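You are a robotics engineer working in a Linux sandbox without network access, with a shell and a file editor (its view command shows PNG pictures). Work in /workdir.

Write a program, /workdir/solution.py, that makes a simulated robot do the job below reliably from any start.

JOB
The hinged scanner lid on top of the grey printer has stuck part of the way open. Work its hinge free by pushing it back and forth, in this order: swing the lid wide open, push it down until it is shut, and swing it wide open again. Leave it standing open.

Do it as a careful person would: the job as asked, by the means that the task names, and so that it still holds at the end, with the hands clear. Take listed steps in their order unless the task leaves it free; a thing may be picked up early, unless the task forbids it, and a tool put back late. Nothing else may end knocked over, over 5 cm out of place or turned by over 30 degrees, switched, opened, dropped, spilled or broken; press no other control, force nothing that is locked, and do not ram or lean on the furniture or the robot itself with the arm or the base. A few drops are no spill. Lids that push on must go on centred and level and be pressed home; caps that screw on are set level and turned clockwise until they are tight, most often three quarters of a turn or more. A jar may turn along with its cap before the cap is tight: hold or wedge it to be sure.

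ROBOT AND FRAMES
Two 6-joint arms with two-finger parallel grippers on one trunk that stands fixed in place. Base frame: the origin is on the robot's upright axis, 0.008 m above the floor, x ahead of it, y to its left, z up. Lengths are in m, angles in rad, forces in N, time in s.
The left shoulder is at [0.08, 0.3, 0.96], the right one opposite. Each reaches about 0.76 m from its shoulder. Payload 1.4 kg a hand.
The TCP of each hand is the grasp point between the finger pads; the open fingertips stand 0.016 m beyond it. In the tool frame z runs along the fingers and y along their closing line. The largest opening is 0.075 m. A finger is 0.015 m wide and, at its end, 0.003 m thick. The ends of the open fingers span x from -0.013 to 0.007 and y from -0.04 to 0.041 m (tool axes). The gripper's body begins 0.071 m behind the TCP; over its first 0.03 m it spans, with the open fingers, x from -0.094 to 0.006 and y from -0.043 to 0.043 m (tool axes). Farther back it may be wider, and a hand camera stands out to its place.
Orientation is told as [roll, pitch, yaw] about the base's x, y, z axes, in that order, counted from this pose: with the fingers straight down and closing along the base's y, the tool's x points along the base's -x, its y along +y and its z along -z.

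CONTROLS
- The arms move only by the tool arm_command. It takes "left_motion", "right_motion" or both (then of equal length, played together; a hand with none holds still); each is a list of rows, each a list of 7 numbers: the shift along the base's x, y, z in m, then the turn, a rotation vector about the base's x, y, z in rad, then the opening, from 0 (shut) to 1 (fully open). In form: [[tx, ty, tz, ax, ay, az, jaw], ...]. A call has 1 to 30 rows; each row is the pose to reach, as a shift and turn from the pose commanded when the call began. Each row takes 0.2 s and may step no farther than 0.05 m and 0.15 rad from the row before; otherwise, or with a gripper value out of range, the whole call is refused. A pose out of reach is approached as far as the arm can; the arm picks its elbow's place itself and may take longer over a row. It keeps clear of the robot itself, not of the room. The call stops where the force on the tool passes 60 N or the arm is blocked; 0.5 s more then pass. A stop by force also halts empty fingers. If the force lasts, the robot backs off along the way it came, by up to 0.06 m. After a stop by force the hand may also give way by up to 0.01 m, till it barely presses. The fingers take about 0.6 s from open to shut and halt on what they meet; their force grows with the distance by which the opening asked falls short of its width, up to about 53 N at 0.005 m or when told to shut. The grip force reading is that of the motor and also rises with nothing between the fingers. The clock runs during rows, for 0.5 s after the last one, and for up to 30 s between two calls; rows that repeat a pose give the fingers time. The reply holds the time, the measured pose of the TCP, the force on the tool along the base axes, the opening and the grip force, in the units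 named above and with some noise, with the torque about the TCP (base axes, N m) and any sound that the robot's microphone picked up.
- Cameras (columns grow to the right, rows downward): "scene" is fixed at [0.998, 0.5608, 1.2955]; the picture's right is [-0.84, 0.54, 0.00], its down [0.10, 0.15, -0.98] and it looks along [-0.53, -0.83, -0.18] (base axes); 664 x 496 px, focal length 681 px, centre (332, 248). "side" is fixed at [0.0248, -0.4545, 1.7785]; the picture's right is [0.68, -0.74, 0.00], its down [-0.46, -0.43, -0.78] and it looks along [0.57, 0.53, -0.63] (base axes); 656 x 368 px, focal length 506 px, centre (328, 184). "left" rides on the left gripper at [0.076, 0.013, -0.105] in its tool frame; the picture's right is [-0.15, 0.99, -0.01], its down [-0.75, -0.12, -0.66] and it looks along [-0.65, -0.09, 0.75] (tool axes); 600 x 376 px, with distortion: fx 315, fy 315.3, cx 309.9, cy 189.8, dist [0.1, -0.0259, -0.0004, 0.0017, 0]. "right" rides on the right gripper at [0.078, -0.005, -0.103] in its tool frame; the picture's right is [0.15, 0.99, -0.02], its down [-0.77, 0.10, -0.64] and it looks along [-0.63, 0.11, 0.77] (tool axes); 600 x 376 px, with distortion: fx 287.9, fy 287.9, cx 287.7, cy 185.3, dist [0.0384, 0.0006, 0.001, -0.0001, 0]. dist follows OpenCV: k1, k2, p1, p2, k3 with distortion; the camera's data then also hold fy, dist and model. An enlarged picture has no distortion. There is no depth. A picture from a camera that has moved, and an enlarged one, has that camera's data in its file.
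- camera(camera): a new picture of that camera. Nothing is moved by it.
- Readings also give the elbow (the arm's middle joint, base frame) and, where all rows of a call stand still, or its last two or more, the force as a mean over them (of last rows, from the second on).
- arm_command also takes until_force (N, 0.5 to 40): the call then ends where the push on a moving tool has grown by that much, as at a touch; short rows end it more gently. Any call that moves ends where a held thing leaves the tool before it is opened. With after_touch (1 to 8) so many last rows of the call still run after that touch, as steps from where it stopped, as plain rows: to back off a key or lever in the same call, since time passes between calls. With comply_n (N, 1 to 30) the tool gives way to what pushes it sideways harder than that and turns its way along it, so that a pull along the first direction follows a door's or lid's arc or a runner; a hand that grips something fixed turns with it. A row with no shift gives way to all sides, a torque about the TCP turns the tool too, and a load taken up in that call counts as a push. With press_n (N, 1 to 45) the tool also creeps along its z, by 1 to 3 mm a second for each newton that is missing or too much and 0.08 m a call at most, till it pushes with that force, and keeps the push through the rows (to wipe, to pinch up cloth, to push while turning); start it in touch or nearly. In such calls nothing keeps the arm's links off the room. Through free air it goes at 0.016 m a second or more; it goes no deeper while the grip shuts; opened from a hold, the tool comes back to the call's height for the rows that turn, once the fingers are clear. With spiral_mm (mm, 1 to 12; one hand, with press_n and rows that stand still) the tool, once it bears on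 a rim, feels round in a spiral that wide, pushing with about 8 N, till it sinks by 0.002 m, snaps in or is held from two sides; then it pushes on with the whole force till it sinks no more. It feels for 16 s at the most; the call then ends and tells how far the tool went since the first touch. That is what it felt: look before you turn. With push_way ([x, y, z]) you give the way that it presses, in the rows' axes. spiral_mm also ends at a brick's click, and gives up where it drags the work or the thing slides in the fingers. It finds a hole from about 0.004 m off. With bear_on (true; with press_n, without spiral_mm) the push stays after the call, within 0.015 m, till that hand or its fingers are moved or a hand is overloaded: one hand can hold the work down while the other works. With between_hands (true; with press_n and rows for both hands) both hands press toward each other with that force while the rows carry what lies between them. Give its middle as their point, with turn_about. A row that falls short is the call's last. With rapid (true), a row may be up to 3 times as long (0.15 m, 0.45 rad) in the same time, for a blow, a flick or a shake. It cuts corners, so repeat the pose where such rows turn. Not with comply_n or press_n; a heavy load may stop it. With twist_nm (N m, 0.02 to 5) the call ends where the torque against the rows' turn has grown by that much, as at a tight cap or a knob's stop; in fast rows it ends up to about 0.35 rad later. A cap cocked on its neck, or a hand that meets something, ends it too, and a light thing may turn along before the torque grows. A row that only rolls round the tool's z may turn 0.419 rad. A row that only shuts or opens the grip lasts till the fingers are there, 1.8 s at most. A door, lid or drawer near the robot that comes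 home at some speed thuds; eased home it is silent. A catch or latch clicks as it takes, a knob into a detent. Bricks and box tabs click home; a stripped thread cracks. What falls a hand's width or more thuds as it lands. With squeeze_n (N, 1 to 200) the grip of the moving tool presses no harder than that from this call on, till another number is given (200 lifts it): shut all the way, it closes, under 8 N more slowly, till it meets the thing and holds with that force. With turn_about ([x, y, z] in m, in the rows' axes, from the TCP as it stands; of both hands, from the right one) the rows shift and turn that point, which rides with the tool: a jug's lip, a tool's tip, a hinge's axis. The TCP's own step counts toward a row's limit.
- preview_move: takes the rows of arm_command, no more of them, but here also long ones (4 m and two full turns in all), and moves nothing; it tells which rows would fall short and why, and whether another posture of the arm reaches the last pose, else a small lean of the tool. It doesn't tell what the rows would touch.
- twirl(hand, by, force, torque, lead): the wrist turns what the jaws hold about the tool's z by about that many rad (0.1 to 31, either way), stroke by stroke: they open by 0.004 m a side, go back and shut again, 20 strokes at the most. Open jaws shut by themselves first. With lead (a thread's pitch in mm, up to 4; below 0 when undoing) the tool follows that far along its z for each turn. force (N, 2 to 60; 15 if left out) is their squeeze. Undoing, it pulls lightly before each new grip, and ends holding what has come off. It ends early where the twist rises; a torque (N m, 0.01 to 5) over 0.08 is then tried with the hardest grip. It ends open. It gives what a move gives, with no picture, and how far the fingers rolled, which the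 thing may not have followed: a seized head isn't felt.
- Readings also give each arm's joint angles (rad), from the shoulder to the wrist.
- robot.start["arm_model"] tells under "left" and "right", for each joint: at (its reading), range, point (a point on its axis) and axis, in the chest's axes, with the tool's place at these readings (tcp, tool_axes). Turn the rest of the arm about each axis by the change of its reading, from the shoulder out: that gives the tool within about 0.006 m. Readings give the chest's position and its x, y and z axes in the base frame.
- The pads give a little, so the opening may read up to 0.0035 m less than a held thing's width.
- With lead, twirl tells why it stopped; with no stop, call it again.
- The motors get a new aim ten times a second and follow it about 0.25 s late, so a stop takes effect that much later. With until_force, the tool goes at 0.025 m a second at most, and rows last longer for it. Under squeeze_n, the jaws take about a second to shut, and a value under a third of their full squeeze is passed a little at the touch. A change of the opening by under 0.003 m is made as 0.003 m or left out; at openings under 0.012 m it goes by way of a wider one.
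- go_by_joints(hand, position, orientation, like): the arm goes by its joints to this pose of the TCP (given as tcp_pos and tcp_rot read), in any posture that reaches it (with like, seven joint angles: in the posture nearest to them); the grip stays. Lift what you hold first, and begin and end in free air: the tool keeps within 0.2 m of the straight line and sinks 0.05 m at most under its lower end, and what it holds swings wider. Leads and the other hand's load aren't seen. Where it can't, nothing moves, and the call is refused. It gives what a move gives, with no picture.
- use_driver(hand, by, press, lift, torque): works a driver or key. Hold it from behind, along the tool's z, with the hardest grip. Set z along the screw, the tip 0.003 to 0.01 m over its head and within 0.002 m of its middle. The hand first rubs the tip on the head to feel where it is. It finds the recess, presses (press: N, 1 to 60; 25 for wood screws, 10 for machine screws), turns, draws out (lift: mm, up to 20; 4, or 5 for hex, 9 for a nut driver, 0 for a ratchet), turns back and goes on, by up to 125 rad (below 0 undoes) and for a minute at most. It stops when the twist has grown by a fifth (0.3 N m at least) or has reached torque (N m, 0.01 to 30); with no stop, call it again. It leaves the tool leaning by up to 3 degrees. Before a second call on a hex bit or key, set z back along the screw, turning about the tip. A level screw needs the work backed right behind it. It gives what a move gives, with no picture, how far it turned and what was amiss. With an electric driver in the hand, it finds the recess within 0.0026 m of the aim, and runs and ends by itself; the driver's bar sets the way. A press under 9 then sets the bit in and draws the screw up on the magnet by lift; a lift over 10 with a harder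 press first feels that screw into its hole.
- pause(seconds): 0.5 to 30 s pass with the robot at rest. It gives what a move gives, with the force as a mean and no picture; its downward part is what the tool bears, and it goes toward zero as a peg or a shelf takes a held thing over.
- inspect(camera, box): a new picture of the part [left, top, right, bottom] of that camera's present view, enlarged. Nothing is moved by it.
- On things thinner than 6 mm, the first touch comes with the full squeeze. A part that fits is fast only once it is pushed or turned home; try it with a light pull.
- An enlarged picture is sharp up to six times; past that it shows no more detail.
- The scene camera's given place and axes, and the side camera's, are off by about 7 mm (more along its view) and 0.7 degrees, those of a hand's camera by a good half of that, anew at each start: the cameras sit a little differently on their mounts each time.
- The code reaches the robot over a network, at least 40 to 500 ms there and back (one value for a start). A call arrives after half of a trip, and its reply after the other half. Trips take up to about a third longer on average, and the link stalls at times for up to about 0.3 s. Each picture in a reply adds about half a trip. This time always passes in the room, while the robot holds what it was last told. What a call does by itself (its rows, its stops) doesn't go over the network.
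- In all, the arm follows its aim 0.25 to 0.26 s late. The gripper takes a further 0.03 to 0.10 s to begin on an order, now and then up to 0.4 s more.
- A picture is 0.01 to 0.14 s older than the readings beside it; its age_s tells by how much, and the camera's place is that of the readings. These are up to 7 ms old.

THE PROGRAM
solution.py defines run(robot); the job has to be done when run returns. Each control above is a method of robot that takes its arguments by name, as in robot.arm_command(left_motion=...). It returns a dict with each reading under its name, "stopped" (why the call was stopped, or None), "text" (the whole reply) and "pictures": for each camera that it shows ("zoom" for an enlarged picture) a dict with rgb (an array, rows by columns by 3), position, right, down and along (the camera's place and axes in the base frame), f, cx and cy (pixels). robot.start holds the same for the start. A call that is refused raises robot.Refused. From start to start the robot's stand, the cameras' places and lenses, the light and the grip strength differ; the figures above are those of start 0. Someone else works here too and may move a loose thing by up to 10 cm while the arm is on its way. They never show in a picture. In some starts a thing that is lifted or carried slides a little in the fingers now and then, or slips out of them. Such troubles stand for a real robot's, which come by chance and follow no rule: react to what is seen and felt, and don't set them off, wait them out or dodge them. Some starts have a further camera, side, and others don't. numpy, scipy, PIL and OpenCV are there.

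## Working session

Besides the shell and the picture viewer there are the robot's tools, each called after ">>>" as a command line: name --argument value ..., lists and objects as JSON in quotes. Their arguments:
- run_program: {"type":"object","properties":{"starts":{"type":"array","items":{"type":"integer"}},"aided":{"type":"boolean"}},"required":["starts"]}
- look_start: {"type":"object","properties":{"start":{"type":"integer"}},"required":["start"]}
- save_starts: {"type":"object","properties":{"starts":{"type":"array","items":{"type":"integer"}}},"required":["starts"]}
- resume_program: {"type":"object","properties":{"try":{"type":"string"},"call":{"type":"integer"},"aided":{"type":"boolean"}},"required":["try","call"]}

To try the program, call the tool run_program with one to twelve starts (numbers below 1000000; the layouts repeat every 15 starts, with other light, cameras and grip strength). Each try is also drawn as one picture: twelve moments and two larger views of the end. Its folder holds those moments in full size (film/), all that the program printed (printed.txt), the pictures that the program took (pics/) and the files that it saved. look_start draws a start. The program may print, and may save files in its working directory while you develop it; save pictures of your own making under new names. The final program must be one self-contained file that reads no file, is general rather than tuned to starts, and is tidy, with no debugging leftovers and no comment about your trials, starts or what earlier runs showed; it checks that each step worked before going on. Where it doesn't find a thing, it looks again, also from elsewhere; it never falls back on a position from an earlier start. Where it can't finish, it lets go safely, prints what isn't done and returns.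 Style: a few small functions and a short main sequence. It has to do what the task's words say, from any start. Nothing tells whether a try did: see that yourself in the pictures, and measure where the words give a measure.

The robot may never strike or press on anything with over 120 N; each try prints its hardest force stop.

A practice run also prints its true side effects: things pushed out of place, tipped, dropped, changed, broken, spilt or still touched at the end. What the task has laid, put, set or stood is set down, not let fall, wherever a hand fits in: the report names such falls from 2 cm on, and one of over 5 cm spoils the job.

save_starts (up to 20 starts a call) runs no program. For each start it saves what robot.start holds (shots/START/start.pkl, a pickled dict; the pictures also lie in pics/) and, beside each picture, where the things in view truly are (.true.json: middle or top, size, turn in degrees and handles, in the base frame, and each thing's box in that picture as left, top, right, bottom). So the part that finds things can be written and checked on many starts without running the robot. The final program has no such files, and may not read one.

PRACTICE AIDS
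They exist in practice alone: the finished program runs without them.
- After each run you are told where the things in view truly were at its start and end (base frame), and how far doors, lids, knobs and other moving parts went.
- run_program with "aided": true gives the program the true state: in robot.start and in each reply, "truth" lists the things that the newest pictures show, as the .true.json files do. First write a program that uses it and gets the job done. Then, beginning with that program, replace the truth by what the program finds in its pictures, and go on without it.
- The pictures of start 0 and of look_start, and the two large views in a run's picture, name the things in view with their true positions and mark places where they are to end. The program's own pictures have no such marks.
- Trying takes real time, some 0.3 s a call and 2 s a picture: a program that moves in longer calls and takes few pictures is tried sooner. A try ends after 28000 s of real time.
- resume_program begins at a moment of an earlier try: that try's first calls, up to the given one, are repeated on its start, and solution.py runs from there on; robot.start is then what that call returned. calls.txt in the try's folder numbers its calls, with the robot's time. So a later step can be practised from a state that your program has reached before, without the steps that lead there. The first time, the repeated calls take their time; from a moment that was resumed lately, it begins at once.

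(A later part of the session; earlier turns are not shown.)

View /workdir/pics/hfit.png

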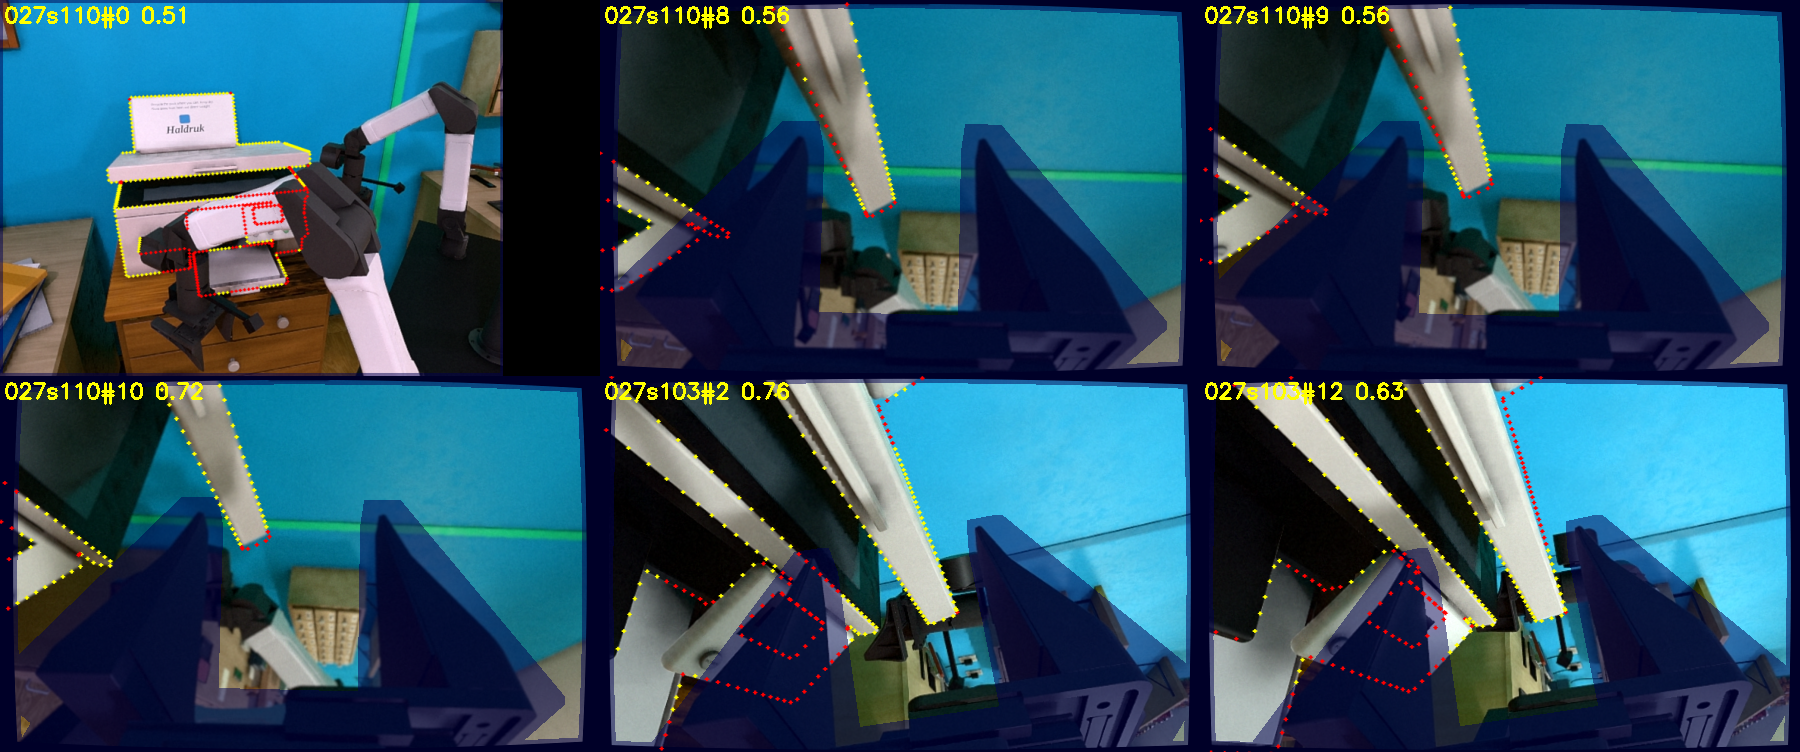

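```bash
cd /workdir; ls dev; wc -l dev/vision.py dev/arm.py dev/job.py dev/trace.py; cat dev/vision.py
```

```text
aided2.py
aided_full.py
aided_job.py
arm.py
arm_old.py
arm_v2.py
base.py
cal0.pkl
cal0.py
cal1.py
chk.py
common.py
ed.py
fits.pkl
force.py
htest.py
htest2.py
htest3.py
jbase.py
job.py
kin.py
kin2.py
ls2.py
ls3.py
lsum.py
mont.py
pbase.py
post.py
post2.py
sf.py
show.py
spy.py
steps.py
stest.py
stest2.py
summ.py
t1.py
t2.py
trace.py
tri.py
tri2.py
vision.py
vision_old.py
vtest.py
vtest2.py
  213 dev/vision.py
  139 dev/arm.py
  219 dev/job.py
   46 dev/trace.py
  617 total
from collections import namedtuple
from contextlib import suppress
from itertools import cycle, product

import cv2
import numpy as np
from scipy.ndimage import map_coordinates
from scipy.optimize import least_squares
from scipy.spatial import cKDTree
from scipy.spatial.transform import Rotation

DEG = np.pi / 180

# ---------------------------------------------------------------- the printer's shape
# Printer frame: origin in the middle of the hinge, x along the hinge (to the left as
# seen from the front), y towards the front, z up. The lid's frame turns about x.

Block = namedtuple("Block", "low high tilt light on_lid")
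BLOCKS = {
    "lid": Block((-.277, .005, -.004), (.277, .305, .0355), 0, True, True),
    "paper support": Block((-.104, .062, .027), (.225, .075, .215), 14.2, True, True),
    "scanner bed": Block((-.271, -.013, -.0145), (.271, .296, -.010), 0, False, False),
    "scanner frame": Block((-.276, -.020, -.042), (.276, .298, -.0145), 0, True, False),
    "left column": Block((.087, -.020, -.241), (.275, .303, -.042), 0, True, False),
    "right column": Block((-.275, -.020, -.241), (-.185, .284, -.042), 0, True, False),
    "bay": Block((-.185, .000, -.241), (.087, .255, -.042), 0, False, False),
    "output shelf": Block((-.030, .265, -.112), (.220, .389, -.107), 5.2, False, False),
    "control panel": Block((-.255, .285, -.090), (-.076, .393, -.078), -48, True, False),
    "screen": Block((-.187, .308, -.064), (-.103, .357, -.062), -48, False, False),
    "paper tray": Block((-.178, .255, -.231), (.074, .443, -.218), 0, True, False),
}


def turn(axis, angle):
    return Rotation.from_rotvec(np.multiply.outer(angle, np.eye(3)[axis])).as_matrix()


def unit(vectors):
    return vectors / (np.linalg.norm(vectors, axis=-1, keepdims=True) + 1e-12)


def block_frame(block, lid):
    """Middle, axes and half size of a block in the printer frame."""
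    swing = turn(0, lid * block.on_lid)
    low, high = np.array(block.low), np.array(block.high)
    return swing @ (low + high) / 2, swing @ turn(0, block.tilt * DEG), (high - low) / 2


def edge_samples(spacing=0.012):
    """Points along all edges of the shut printer: places, directions, on the lid or not."""
    samples = []
    for block in BLOCKS.values():
        middle, axes, half = block_frame(block, 0.0)
        for axis, a, b in product(range(3), (-1, 1), (-1, 1)):
            count = int(2 * half[axis] / spacing)
            for i in range(count):
                corner = np.roll([(2 * i + 1) / count - 1, a, b], axis)
                samples.append((middle + axes @ (corner * half), axes[:, axis], block.on_lid))
    return [np.array(column) for column in zip(*samples)]


def cast(eye, rays, lid):
    """For each ray: how far the printer is, and whether it is light grey there."""
    nearest, light = np.full(len(rays), np.inf), np.zeros(len(rays), bool)
    for block in BLOCKS.values():
        middle, axes, half = block_frame(block, lid)
        start, way = (eye - middle) @ axes, rays @ axes + 1e-12
        a, b = (-half - start) / way, (half - start) / way
        enter, leave = np.minimum(a, b).max(1), np.maximum(a, b).min(1)
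        hit = (enter > 0) & (enter < leave) & (enter < nearest)
        from_below = a[hit, 2] == enter[hit]
        nearest[hit], light[hit] = enter[hit], block.light & ~from_below
    return nearest, light


# ---------------------------------------------------------------- finding it in a picture
# A state is: hinge x, y, z, yaw, lid angle, and the camera's error as a rotation vector.

EDGES = edge_samples()
DIRECTIONS = 24
SHORTEST = 12


class View:
    """One picture, reduced to the outlines of its light grey regions."""

    def __init__(self, picture, hidden, pivot):
        self.eye, self.pivot = np.array(picture["position"]), np.array(pivot)
        self.axes = np.column_stack([picture[k] for k in ("right", "down", "along")])
        self.focal = np.array([picture["f"], picture.get("fy", picture["f"])])
        self.centre = np.array([picture["cx"], picture["cy"]])
        white = picture["rgb"].min(axis=2).astype(np.float32)
        if "dist" in picture:
            lens = np.vstack([np.column_stack([np.diag(self.focal), self.centre]), [0, 0, 1]])
            maps = cv2.initUndistortRectifyMap(lens, np.array(picture["dist"], float), None, lens,
                                               white.shape[::-1], cv2.CV_32FC1)
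            white = cv2.remap(white, *maps, cv2.INTER_LINEAR, borderValue=-255)
        free = (white >= 0).astype(np.uint8)
        for points in hidden:
            if ((points - self.eye) @ self.axes[:, 2]).min() > 0.01:
                cv2.fillConvexPoly(free, cv2.convexHull(self.pixels(points).astype(np.int32)), 0)
        self.free = cv2.erode(free, np.ones((9, 9)), borderValue=0) > 0
        self.find_outlines(np.maximum(white, 0))

    def find_outlines(self, white):
        white = cv2.GaussianBlur(white, (0, 0), 1.0)
        slope = np.dstack([cv2.Sobel(white, cv2.CV_32F, *d) for d in ((1, 0), (0, 1))]) / 8
        relative = (400 * slope / np.sqrt(white + 20)[..., None]).astype(np.int16)
        found = cv2.Canny(relative[..., 0].copy(), relative[..., 1].copy(), 120, 240, L2gradient=True)
        rows, columns = np.nonzero((found > 0) & self.free)
        spots, self.normals = np.column_stack([columns, rows]), unit(slope[rows, columns])
        strength = np.linalg.norm(slope, axis=2)
        a, b, c = (map_coordinates(strength, (spots + k * self.normals).T[::-1], order=1) for k in (-1, 0, 1))
        offset = np.clip(0.5 * (c - a) / np.maximum(2 * b - a - c, 1e-3), -1, 1)
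        self.spots = spots + offset[:, None] * self.normals
        self.tree = cKDTree(np.hstack([self.spots, 8 * self.normals]))
        self.distance = np.empty((DIRECTIONS, *white.shape), np.float32)
        for k in range(DIRECTIONS):
            angle = 2 * np.pi * k / DIRECTIONS
            alike = self.normals @ [np.cos(angle), np.sin(angle)] > np.cos(16 * DEG)
            marks = np.zeros(white.shape, np.uint8)
            marks[rows[alike], columns[alike]] = 1
            pieces = cv2.connectedComponents(marks)[1]
            blank = 1 - marks * (np.bincount(pieces.ravel())[pieces] >= SHORTEST)
            self.distance[k] = np.where(self.free, cv2.distanceTransform(blank, cv2.DIST_L2, 3), 1e3)

    def pixels(self, points):
        local = (points - self.eye) @ self.axes
        return self.centre + self.focal * local[..., :2] / np.maximum(local[..., 2:], 1e-3)

    def cells(self, pixels):
        cell = np.clip(np.rint(pixels), 0, np.array(self.free.shape[::-1]) - 1).astype(int)
        return cell[..., 1], cell[..., 0]

    def project(self, states, outline):
        """Pixels of the outline, and its normals towards the light side, for many states."""
        places, ways, on_lid = outline
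        points, on_lid = np.vstack([places, places + 0.002 * ways]), np.tile(on_lid, 2)
        error = Rotation.from_rotvec(states[:, 5:]).as_matrix()
        points = np.where(on_lid[:, None], points @ turn(0, -states[:, 4]), points)
        points = (points @ turn(2, -states[:, 3]) + states[:, None, :3] - self.pivot) @ error + self.pivot
        here, ahead = np.split(self.pixels(points), 2, axis=1)
        return here, unit(ahead - here)[..., ::-1] * [-1, 1]

    def outline(self, state):
        """The edge samples that part light grey from anything else, as seen from here."""
        places, ways, on_lid = EDGES
        eye = Rotation.from_rotvec(state[5:]).apply(self.eye - self.pivot) + self.pivot
        eye = (eye - state[:3]) @ turn(2, state[3])
        at, along = (np.where(on_lid[:, None], a @ turn(0, -state[4]), a) for a in (places, ways))
        rays, depth = unit(at - eye), np.linalg.norm(at - eye, axis=1)
        aside = unit(np.cross(rays, along)) * 0.3 / self.focal[0]
        (far_a, light_a), (far_b, light_b) = (cast(eye, rays + s * aside, state[4]) for s in (1, -1))
        in_sight = np.maximum(far_a, far_b) > depth - 0.006
        keep = in_sight & (light_a != light_b) & (np.abs((rays * along).sum(axis=1)) < 0.95)
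        return places[keep], np.where(light_a[:, None], ways, -ways)[keep], on_lid[keep]

    def match(self, states, outline, tolerance):
        """For each state, how many of the samples lie on a like outline in the picture."""
        scores = []
        for some in np.array_split(states, 1 + len(states) // 500):
            pixels, normals = self.project(some, outline)
            k = np.rint(np.arctan2(normals[..., 1], normals[..., 0]) * DIRECTIONS / (2 * np.pi))
            miss = self.distance[(k.astype(int) % DIRECTIONS, *self.cells(pixels))]
            scores.append(np.maximum(1 - miss / tolerance, 0).sum(axis=1))
        return np.concatenate(scores)

    def refine(self, state, guess, spread):
        """Pull the model's outline onto the nearest outlines in the picture."""
        for reach in (14, 12, 10, 8, 6, 4, 3, 2.5):
            outline = self.outline(state)
            pixels, normals = (a[0] for a in self.project(state[None], outline))
            miss, index = self.tree.query(np.hstack([pixels, 8 * normals]))
            near = (miss < reach) & self.free[self.cells(pixels)]
            paired, index = [a[near] for a in outline], index[near]

            def misfit(change):
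                moved = self.project((guess + change * spread)[None], paired)[0][0]
                across = ((moved - self.spots[index]) * normals[near]).sum(axis=1)
                return np.r_[across / (1 + (4 * across / reach) ** 2) ** 0.35 / 2, change]

            state = guess + spread * least_squares(misfit, (state - guess) / spread, method="lm", max_nfev=60).x
            state[4] = max(state[4], 0)
        return state

    def agreement(self, state):
        """Share of the printer's outline in view that the picture confirms."""
        pixels, normals = (a[0] for a in self.project(state[None], self.outline(state)))
        seen = self.free[self.cells(pixels)]
        confirmed = (self.tree.query(np.hstack([pixels, 8 * normals]))[0] < 2.2) & seen
        return confirmed.sum() / (seen.sum() + 15)

    def search(self, guess, spread, random, tries=6000):
        """A few likely states near the guess, bred from random ones."""
        states = guess + spread * random.normal(size=(tries, 8))
        outline = [a[::2] for a in self.outline((guess + states[0]) / 2)]
        for tolerance in (26, 19, 14, 11, 9, 7, 6):
            score = self.match(states, outline, tolerance) - 0.3 * (((states - guess) / spread) ** 2).sum(axis=1)
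            best = states[np.argsort(-score)[:tries // 40]]
            a, b, c = best[random.integers(len(best), size=(3, tries // 2))]
            states = np.vstack([best, a + 0.5 * (b - c)])
        return best[:3]

    def locate(self, guess, spread):
        """The state near the guess that explains the picture best, and its agreement."""
        random = np.random.default_rng(0)
        fits = [self.refine(guess, guess, spread)]
        for _ in range(8):
            fits += [self.refine(state, guess, spread) for state in self.search(guess, spread, random)]
            fits = [max(fits, key=self.agreement)]
            if self.agreement(fits[0]) > 0.78:
                break
        return fits[0], self.agreement(fits[0])
```

```bash
cd /workdir; cat dev/arm.py
```

```text
# ---------------------------------------------------------------- the arms

TCP, TIPS, LOWER_TIP = np.zeros(3), np.array([0, 0, .016]), np.array([0, -.0375, .016])
JOINTS = [0, 1, 3, 4, 5, 6]
JOINT_MARGIN = 0.12
JOINT_STIFFNESS = np.array([80, 80, 80, 10, 10, 10])  # N m / rad


class Failure(Exception):
    """A step of the job could not be done."""


class Blocked(Failure):
    """The robot has stopped a move."""


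class Arm:
    """One arm. Its joints are soft, so their commanded angles are kept apart from the read ones."""

    def __init__(self, robot, side):
        self.robot, self.side, self.jaw = robot, side, 1.0
        self.model = {k: np.array(v, float) for k, v in robot.start["arm_model"][side].items()}
        self.low, self.high = (self.model["range"][JOINTS] + [JOINT_MARGIN, -JOINT_MARGIN]).T
        self.read(robot.start)
        self.aim = self.home = self.angles

    def read(self, reply):
        self.chest, self.chest_axes = np.array(reply["chest position"]), np.array(reply["chest axes"])
        self.angles = np.array(reply[self.side + "_joint angles"])[JOINTS]
        self.position, self.axes = self.forward(self.angles)
        self.force = np.array(reply[self.side + "_force"])
        self.gap = reply[self.side + "_finger_gap"]
        self.clicked = "click" in reply.get("heard", "")

    def forward(self, angles, point=TCP):
        """Place of a point of the tool, and the tool's axes, at these joint angles."""
        axes, shift = self.chest_axes.T, self.chest
        for i, angle in zip(JOINTS, angles):
            joint = shift + axes @ self.model["point"][i]
            axes = axes @ cv2.Rodrigues(self.model["axis"][i] * (angle - self.model["at"][i]))[0]
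            shift = joint - axes @ self.model["point"][i]
        tool = axes @ self.model["tool_axes"].T
        return shift + axes @ self.model["tcp"] + tool @ point, tool

    def place(self, point):
        return self.position + self.axes @ point

    def solve(self, position, axes, point=TCP, lead=0.0):
        """Joint angles that put a point of the tool there; the orientation gives way first."""
        def misfit(angles):
            place, tool = self.forward(angles, point)
            return np.r_[40 * (place - position), (tool - axes).ravel()]

        low, high = self.low - np.minimum(lead, 0), self.high - np.maximum(lead, 0)
        result = least_squares(misfit, np.clip(self.angles, low, high), bounds=(low, high), xtol=1e-5)
        if np.linalg.norm(result.fun[:3]) / 40 > 0.01:
            raise Failure("the printer is out of reach")
        return result.x

    def follow(self, aims):
        """Command one set of joint angles after the other."""
        p0, r0 = self.forward(self.aim)
        rows = [np.r_[p - p0, Rotation.from_matrix(r @ r0.T).as_rotvec(), self.jaw].tolist()
                for p, r in map(self.forward, aims)]
        reply = self.robot.arm_command(**{self.side + "_motion": rows})
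        self.read(reply)
        self.aim = aims[-1]
        if reply["stopped"]:
            self.aim = self.angles  # a stop leaves the commanded pose unknown, so set it anew
            position, orientation, like = (reply[f"{self.side}_{k}"] for k in ("tcp_pos", "tcp_rot", "joint angles"))
            self.read(self.robot.go_by_joints(hand=self.side, position=position, orientation=orientation, like=like))
            raise Blocked(reply["stopped"])

    def drive(self, aim, step=0.03, hold=1):
        """Take the commanded joint angles straight to aim."""
        way = np.linalg.norm(self.forward(aim)[0] - self.forward(self.aim)[0])
        count = int(max(way / step, np.abs(aim - self.aim).sum() / 0.14)) + 1
        aims = [*np.linspace(self.aim, aim, count + 1)[1:], *[aim] * hold]
        for first in range(0, len(aims), 30):
            self.follow(aims[first:first + 30])

    def move(self, position, axes, point=TCP, step=0.025):
        """Move by what is missing to this pose, keeping the push that the joints now give."""
        lead = self.aim - self.angles
        self.drive(self.solve(position, axes, point, lead) + lead, step)

    def shift(self, offset):
        position, axes = self.forward(self.aim)
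        self.drive(self.solve(position + offset, axes), 0.015)

    def creep(self, start, end, axes, point, step):
        """Take a point of the tool along a line in short steps. Tell whether it got to the end."""
        way = unit(end - start)
        self.move(start, axes, point)
        for _ in range(60):
            before = self.place(point)
            missing = (end - before) @ way
            if missing < 0.002:
                return True
            self.move(end - max(missing - step, 0) * way, axes, point)
            if self.force @ way < -10 and (self.place(point) - before) @ way < step / 2:
                break
        return False

    def aim_for(self, angles, point, force):
        """What to command so that the arm, held at these angles, gives this force at that point."""
        place = self.forward(angles, point)[0]
        levers = np.array([self.forward(angles + d, point)[0] - place for d in 1e-4 * np.eye(6)]) / 1e-4
        return np.clip(angles + levers @ force / JOINT_STIFFNESS, self.low, self.high)

    def press(self, point, force):
        """Bear for a moment on what the point touches, and ease off again."""
        ramp = np.linspace(self.aim, self.aim_for(self.angles, point, force), 12)
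        with suppress(Blocked):
            self.follow([*ramp[1:], ramp[-1], *ramp[::-1]])

    def relax(self):
        self.drive(np.clip(self.angles, self.low, self.high), 0.015)

    def grip(self, jaw):
        self.jaw = jaw
        self.drive(self.aim, hold=5)

    def let_go(self):
        if not np.allclose(self.aim, self.home):
            self.relax()
            self.grip(1.0)
            self.shift(-0.1 * self.axes[:, 2])

    def hulls(self):
        """Corner points of convex shapes around the gripper's body and fingers."""
        hulls = [list(product((-.095, .008), (-.05, .05), (-.1, -.068)))]
        for s in (-1, 1):
            pad = s * (self.gap / 2 - .004)
            hulls.append([*product((-.008, .006), (pad, pad + s * .012), [.019]),
                          *product((-.095, .008), (pad, pad + s * .032), [-.068])])
        return [np.array(hull) @ self.axes.T + self.position for hull in hulls]
```

```bash
cd /workdir; cat dev/job.py; cat dev/trace.py
```

```text
# ---------------------------------------------------------------- keeping track of the printer

class Printer:
    """Where the printer stands and how far its lid is open, as last seen."""

    def __init__(self, robot):
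        self.robot, self.camera_errors = robot, {}
        self.hinge = self.yaw = self.lid = self.first_place = None

    def way(self, vector, lid=0.0):
        return turn(2, self.yaw) @ turn(0, lid) @ vector

    def at(self, spot, lid=0.0):
        return self.hinge + self.way(spot, lid)

    def polar(self, position):
        """Distance from the hinge, and angle about it."""
        _, y, z = (position - self.hinge) @ turn(2, self.yaw)
        return np.hypot(y, z), np.arctan2(z, y)

    def tool(self, pitch, yaw=0):
        """Axes of a hand that points at the printer's front, one finger above the other."""
        return turn(2, self.yaw + yaw * DEG) @ turn(0, (90 - pitch) * DEG)

    def displacement(self):
        return max((self.at(MIDDLE) - self.first_place) @ self.way([0, 1, 0]), 0)

    def fit(self, camera, arm, guess, spread):
        """Take a picture and fit the printer's shape to it. Tell whether that worked."""
        picture = self.robot.camera(camera=camera)["pictures"][camera]
        view = View(picture, arm.hulls(), arm.position) if arm else View(picture, [], picture["position"])
        doubt = 0.05 if arm and camera not in self.camera_errors else 0.015
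        error = self.camera_errors.get(camera, np.zeros(3))
        state, agreement = view.locate(np.r_[guess, error], np.r_[spread, [doubt] * 3])
        if agreement > 0.62:
            self.hinge, (self.yaw, self.lid), self.camera_errors[camera] = np.split(state, [3, 5])
        return agreement > 0.62

    def look(self, arm, spot, axes, lid_doubt=0.01):
        """Renew all this with the hand's camera, from that spot or else from others near it."""
        for aside, doubt in (([0, 0, 0], .012), ([0, .03, .02], .03), ([0, .06, .05], .06)):
            arm.move(self.at(np.add(spot, aside)), axes)
            if self.fit(arm.side, arm, np.r_[self.hinge, self.yaw, self.lid], [*[doubt] * 4, lid_doubt]):
                return
        raise Failure("the hand's camera cannot make out the printer")

    def survey(self, arm):
        arm.jaw = 0.0
        self.look(arm, [.21, .56, .06], self.tool(pitch=0, yaw=18), lid_doubt=0.07)

    def find(self, arm):
        """Search the space ahead of the robot with the fixed cameras, then with the hand's."""
        fixed = [name for name in ("scene", "side") if name in self.robot.start["pictures"]]
        found = any(self.fit(camera, None, *SEARCH_SPACE) for camera in fixed)
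        arm.shift([0, 0, .07])
        for yaw in (90, 70, 110):
            if not found:
                arm.move(arm.position + [0, 0, .03], turn(2, yaw * DEG) @ turn(0, 90 * DEG))
                found = self.fit(arm.side, arm, *SEARCH_SPACE)
        if not found:
            raise Failure("no camera shows the printer")
        self.survey(arm)
        self.first_place = self.at(MIDDLE)


# ---------------------------------------------------------------- the steps

SEARCH_SPACE = [.85, -.15, .96, .8, .2], [.1, .15, .02, .25, .08]  # middle and spread
MIDDLE = [0, .2, 0]
SHUT, AJAR, WIDE, FULLY_OPEN = 1 * DEG, 5.5 * DEG, 30 * DEG, 35 * DEG
MOST_DISPLACEMENT = 0.044
GRIP_STIFFNESS = 1e4  # N / m
SUPPORT_HEIGHT = 0.21  # the paper support on the lid swings back by this much per rad


def swing(arm, printer, point, axes_at, goal, most):
    """Push the lid round towards that angle, with no more than that force.

    Tell whether it went as far as it would go before the fingers slid out of place."""
    force, in_place = 3.0, True
    sense = np.sign(goal - printer.lid)
    with suppress(Blocked):
        while force <= most:
            before = arm.place(point)
            radius, angle = printer.polar(before)
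            in_place = 0.25 < radius < 0.296
            if not in_place or sense * (angle - goal) > 0:
                break
            way = printer.way([0, 0, sense], angle)
            ahead = arm.solve(before + 0.005 * way, axes_at(angle), point)
            arm.drive(arm.aim_for(ahead, point, force * unit(way + [0, 0, sense])), 0.01)
            if (arm.place(point) - before) @ way < 0.003:
                force += 1.5
    arm.relax()
    return in_place


def lift_lid(arm, printer):
    """Put the lower finger under the lid's edge and push it up. Tell whether it came to a stop."""
    def under_lid(radius):
        return turn(0, printer.lid) @ [0, radius, -.016]

    axes, arm.jaw = printer.tool(pitch=-6, yaw=-22), 1.0
    printer.look(arm, under_lid(.38) + [0, .015, .04], axes)
    stopped = False
    if arm.creep(printer.at(under_lid(.345)), printer.at(under_lid(.268)), axes, LOWER_TIP, 0.005):
        stopped = swing(arm, printer, LOWER_TIP, lambda angle: axes, 38 * DEG, 16.5)
        printer.lid = printer.polar(arm.place(LOWER_TIP))[1]
        arm.move(arm.place(LOWER_TIP) + printer.way([0, .01, -.012]), axes, LOWER_TIP)
    arm.shift(printer.way([0, .09, .012]))
    return stopped


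def draw_forward(arm, printer, distance):
    """Take the printer by its fixed output shelf and slide it away from the wall."""
    axes, arm.jaw, forward = printer.tool(pitch=-13), 1.0, printer.way([0, 1, 0])
    arm.move(printer.at([.035, .45, -.087]), axes)
    if arm.creep(printer.at([.035, .425, -.092]), printer.at([.035, .359, -.105]), axes, TCP, 0.005):
        arm.grip(0.0)
        arm.relax()
        start = arm.position
        for _ in range(40):
            pull = -arm.force @ forward
            missing = distance + pull / GRIP_STIFFNESS - (arm.position - start) @ forward
            if missing < 0 or pull > 50 or not 0.007 < arm.gap < 0.02:
                break
            arm.shift(np.clip(missing / 2, 0.0015, 0.005) * forward)
        arm.relax()
        printer.hinge = printer.hinge + (arm.position - start) @ forward * forward
        arm.grip(1.0)
    arm.shift(printer.way([0, .08, .02]))


def release_catch(arm, printer, height):
    """Set the shut fingertips into the groove under the lid's edge and spread them."""
    axes = printer.tool(pitch=0)
    arm.jaw = 0.0
    printer.look(arm, [.1, .39, height], axes)
    if not arm.creep(printer.at([.1, .335, height]), printer.at([.1, .275, height]), axes, TIPS, 0.0025):
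        for jaw in (0.15, 0.3, 0.5, 0.75, 1.0):
            arm.grip(jaw)
        arm.relax()
        arm.grip(0.8)
        printer.lid = 8 * DEG
    arm.shift(printer.way([0, .08, 0]))


def push_lid_down(arm, printer):
    """Set the shut fingers on the lid and push it down until its catch takes."""
    def axes_at(angle):
        return printer.tool(pitch=-68 + 0.85 * angle / DEG, yaw=75)

    axes = axes_at(7 * DEG)
    arm.jaw = 0.0
    arm.shift([-.05, 0, .15])
    raised = arm.aim
    if printer.lid > AJAR:
        printer.look(arm, [-.36, .42, .14], axes_at(20 * DEG))
        for spot in ([-.36, .275, .075], [-.235, .275, .075], [-.235, .275, .055]):
            arm.move(printer.at(spot, printer.lid), axes_at(printer.lid + 8 * DEG), TIPS)
        swing(arm, printer, TIPS, axes_at, 5 * DEG, 9)
        printer.lid = printer.polar(arm.place(TIPS))[1] - 7.5 * DEG
        arm.move(printer.at([-.235, .28, .08], printer.lid), axes, TIPS)
    printer.look(arm, [-.235, .38, .12], axes, lid_doubt=0.02)
    if printer.lid < AJAR:
        for height in (.08, .06, .032):
            arm.move(printer.at([-.23, .284, height]), axes, TIPS, 0.012)
        for force in range(15, 51, 5):
            arm.press(TIPS, [0, 0, -force])
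            if arm.clicked or printer.polar(arm.place(TIPS))[0] > 0.296:
                break
        arm.relax()
    arm.shift(printer.way([-.06, 0, .06]))
    arm.jaw = 1.0
    arm.drive(raised)
    arm.drive(arm.home)


def open_wide(left, right, printer):
    heights, stopped = cycle((-.013, -.022, -.008)), False
    for _ in range(12):
        room = min((FULLY_OPEN - printer.lid) * SUPPORT_HEIGHT, MOST_DISPLACEMENT - printer.displacement())
        if printer.lid < AJAR:
            release_catch(left, printer, next(heights))
        elif stopped and room > 0.008:
            draw_forward(left, printer, room)
            stopped = False
        elif stopped and printer.lid > WIDE:
            return
        else:
            stopped = lift_lid(left, printer)
        printer.survey(left)
    raise Failure(f"the lid opens to {printer.lid / DEG:.0f} degrees only")


def shut(left, right, printer):
    for _ in range(3):
        push_lid_down(right, printer)
        printer.survey(left)
        if printer.lid < SHUT:
            return
    raise Failure("the lid's catch does not take")


def run(robot):
    left, right, printer = Arm(robot, "left"), Arm(robot, "right"), Printer(robot)
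    steps = [("swing the lid wide open", open_wide), ("push it shut", shut), ("swing it wide open again", open_wide)]
    try:
        printer.find(left)
        while steps:
            steps[0][1](left, right, printer)
            steps.pop(0)
    except (Failure, robot.Refused) as reason:
        print(f"Not done: {', '.join(name for name, _ in steps)} ({reason})")
        for arm in (left, right):
            with suppress(Failure, robot.Refused):
                arm.let_go()


# ---- development wrapper
import pickle,sys,time
np.set_printoptions(precision=3,suppress=True,linewidth=200)
LOG=[];DATA=[];CTX={}
def _wrap():
    g=globals()
    def log(*a): LOG.append(' '.join(' '.join(map(str,a)).split()))
    f0=Arm.follow
    def follow(s,aims):
        try: f0(s,aims)
        except Blocked as e: log('!! BLOCKED',e); raise
        finally:
            fr=sys._getframe(1); names=[]
            while fr and fr.f_code.co_name!='step':
                names.append(fr.f_code.co_name+(':%.1f'%fr.f_locals['force'] if fr.f_code.co_name=='swing' else ':%d'%-fr.f_locals['force'][2] if fr.f_code.co_name=='press' else '')); fr=fr.f_back
            p=CTX['p']
            if p.hinge is not None:
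                R=turn(2,p.yaw); pt=LOWER_TIP if 'lift_lid' in names else TIPS
                log('.','/'.join(n for n in names[:4][::-1] if n not in('drive','move')),(s.place(pt)-p.hinge)@R,'r %.3f a %.1f'%(p.polar(s.place(pt))[0],p.polar(s.place(pt))[1]/DEG),np.round(s.force@R),'lag %.3f gap %.3f'%(np.linalg.norm(s.forward(s.aim)[0]-s.position),s.gap),'CLICK'*s.clicked)
    Arm.follow=follow
    l0=View.locate
    def locate(s,guess,spread):
        t=time.time(); x,q=l0(s,guess,spread); DATA[-1].update(g=guess,S=spread,x=x,q=q); CTX['t']=time.time()-t; return x,q
    View.locate=locate
    i0=View.__init__
    def init(s,pic,hidden,pivot=None): DATA.append(dict(pic=pic,hidden=hidden,pivot=np.array(pivot))); i0(s,pic,hidden,pivot)
    View.__init__=init
    t0=Printer.fit
    def fit(s,c,arm,guess,spread):
        CTX['p']=s; ok=t0(s,c,arm,guess,spread); d=DATA[-1]; d.update(c=c,tag=sys._getframe(2).f_code.co_name,axes=arm and arm.axes); x=d['x']; R=turn(2,x[3]); fr=lambda x:x[:3]+turn(2,x[3])@[0,.3,0]
        log('== fit',len(DATA)-1,c,d['tag'],'q %.2f'%d['q'],'' if ok else 'REJECTED','lid %.1f (%.1f)'%(x[4]/DEG,guess[4]/DEG),'chg',np.round((fr(x)-fr(d['g']))@R*1000),'yaw %.1f'%(x[3]/DEG),'err',np.round(x[5:]@R/DEG,1),'' if s.first_place is None or d['tag']!='survey' else 'disp %.1f'%(s.displacement()*1000),'t %.0f'%CTX['t'])
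        return ok
    Printer.fit=fit
    def w(n):
        f=g[n]
        def step(*a):
            r=f(*a); log('==',n,a[2:],'->',r); return r
        g[n]=step
    for n in('lift_lid','draw_forward','release_catch','push_lid_down','press_home'):
        if n in g: w(n)
_wrap(); _run=run
def run(robot):
    try: _run(robot)
    finally: pickle.dump(DATA,open('data.pkl','wb')); open('log.txt','w').write('\n'.join(LOG)+'\n')
```

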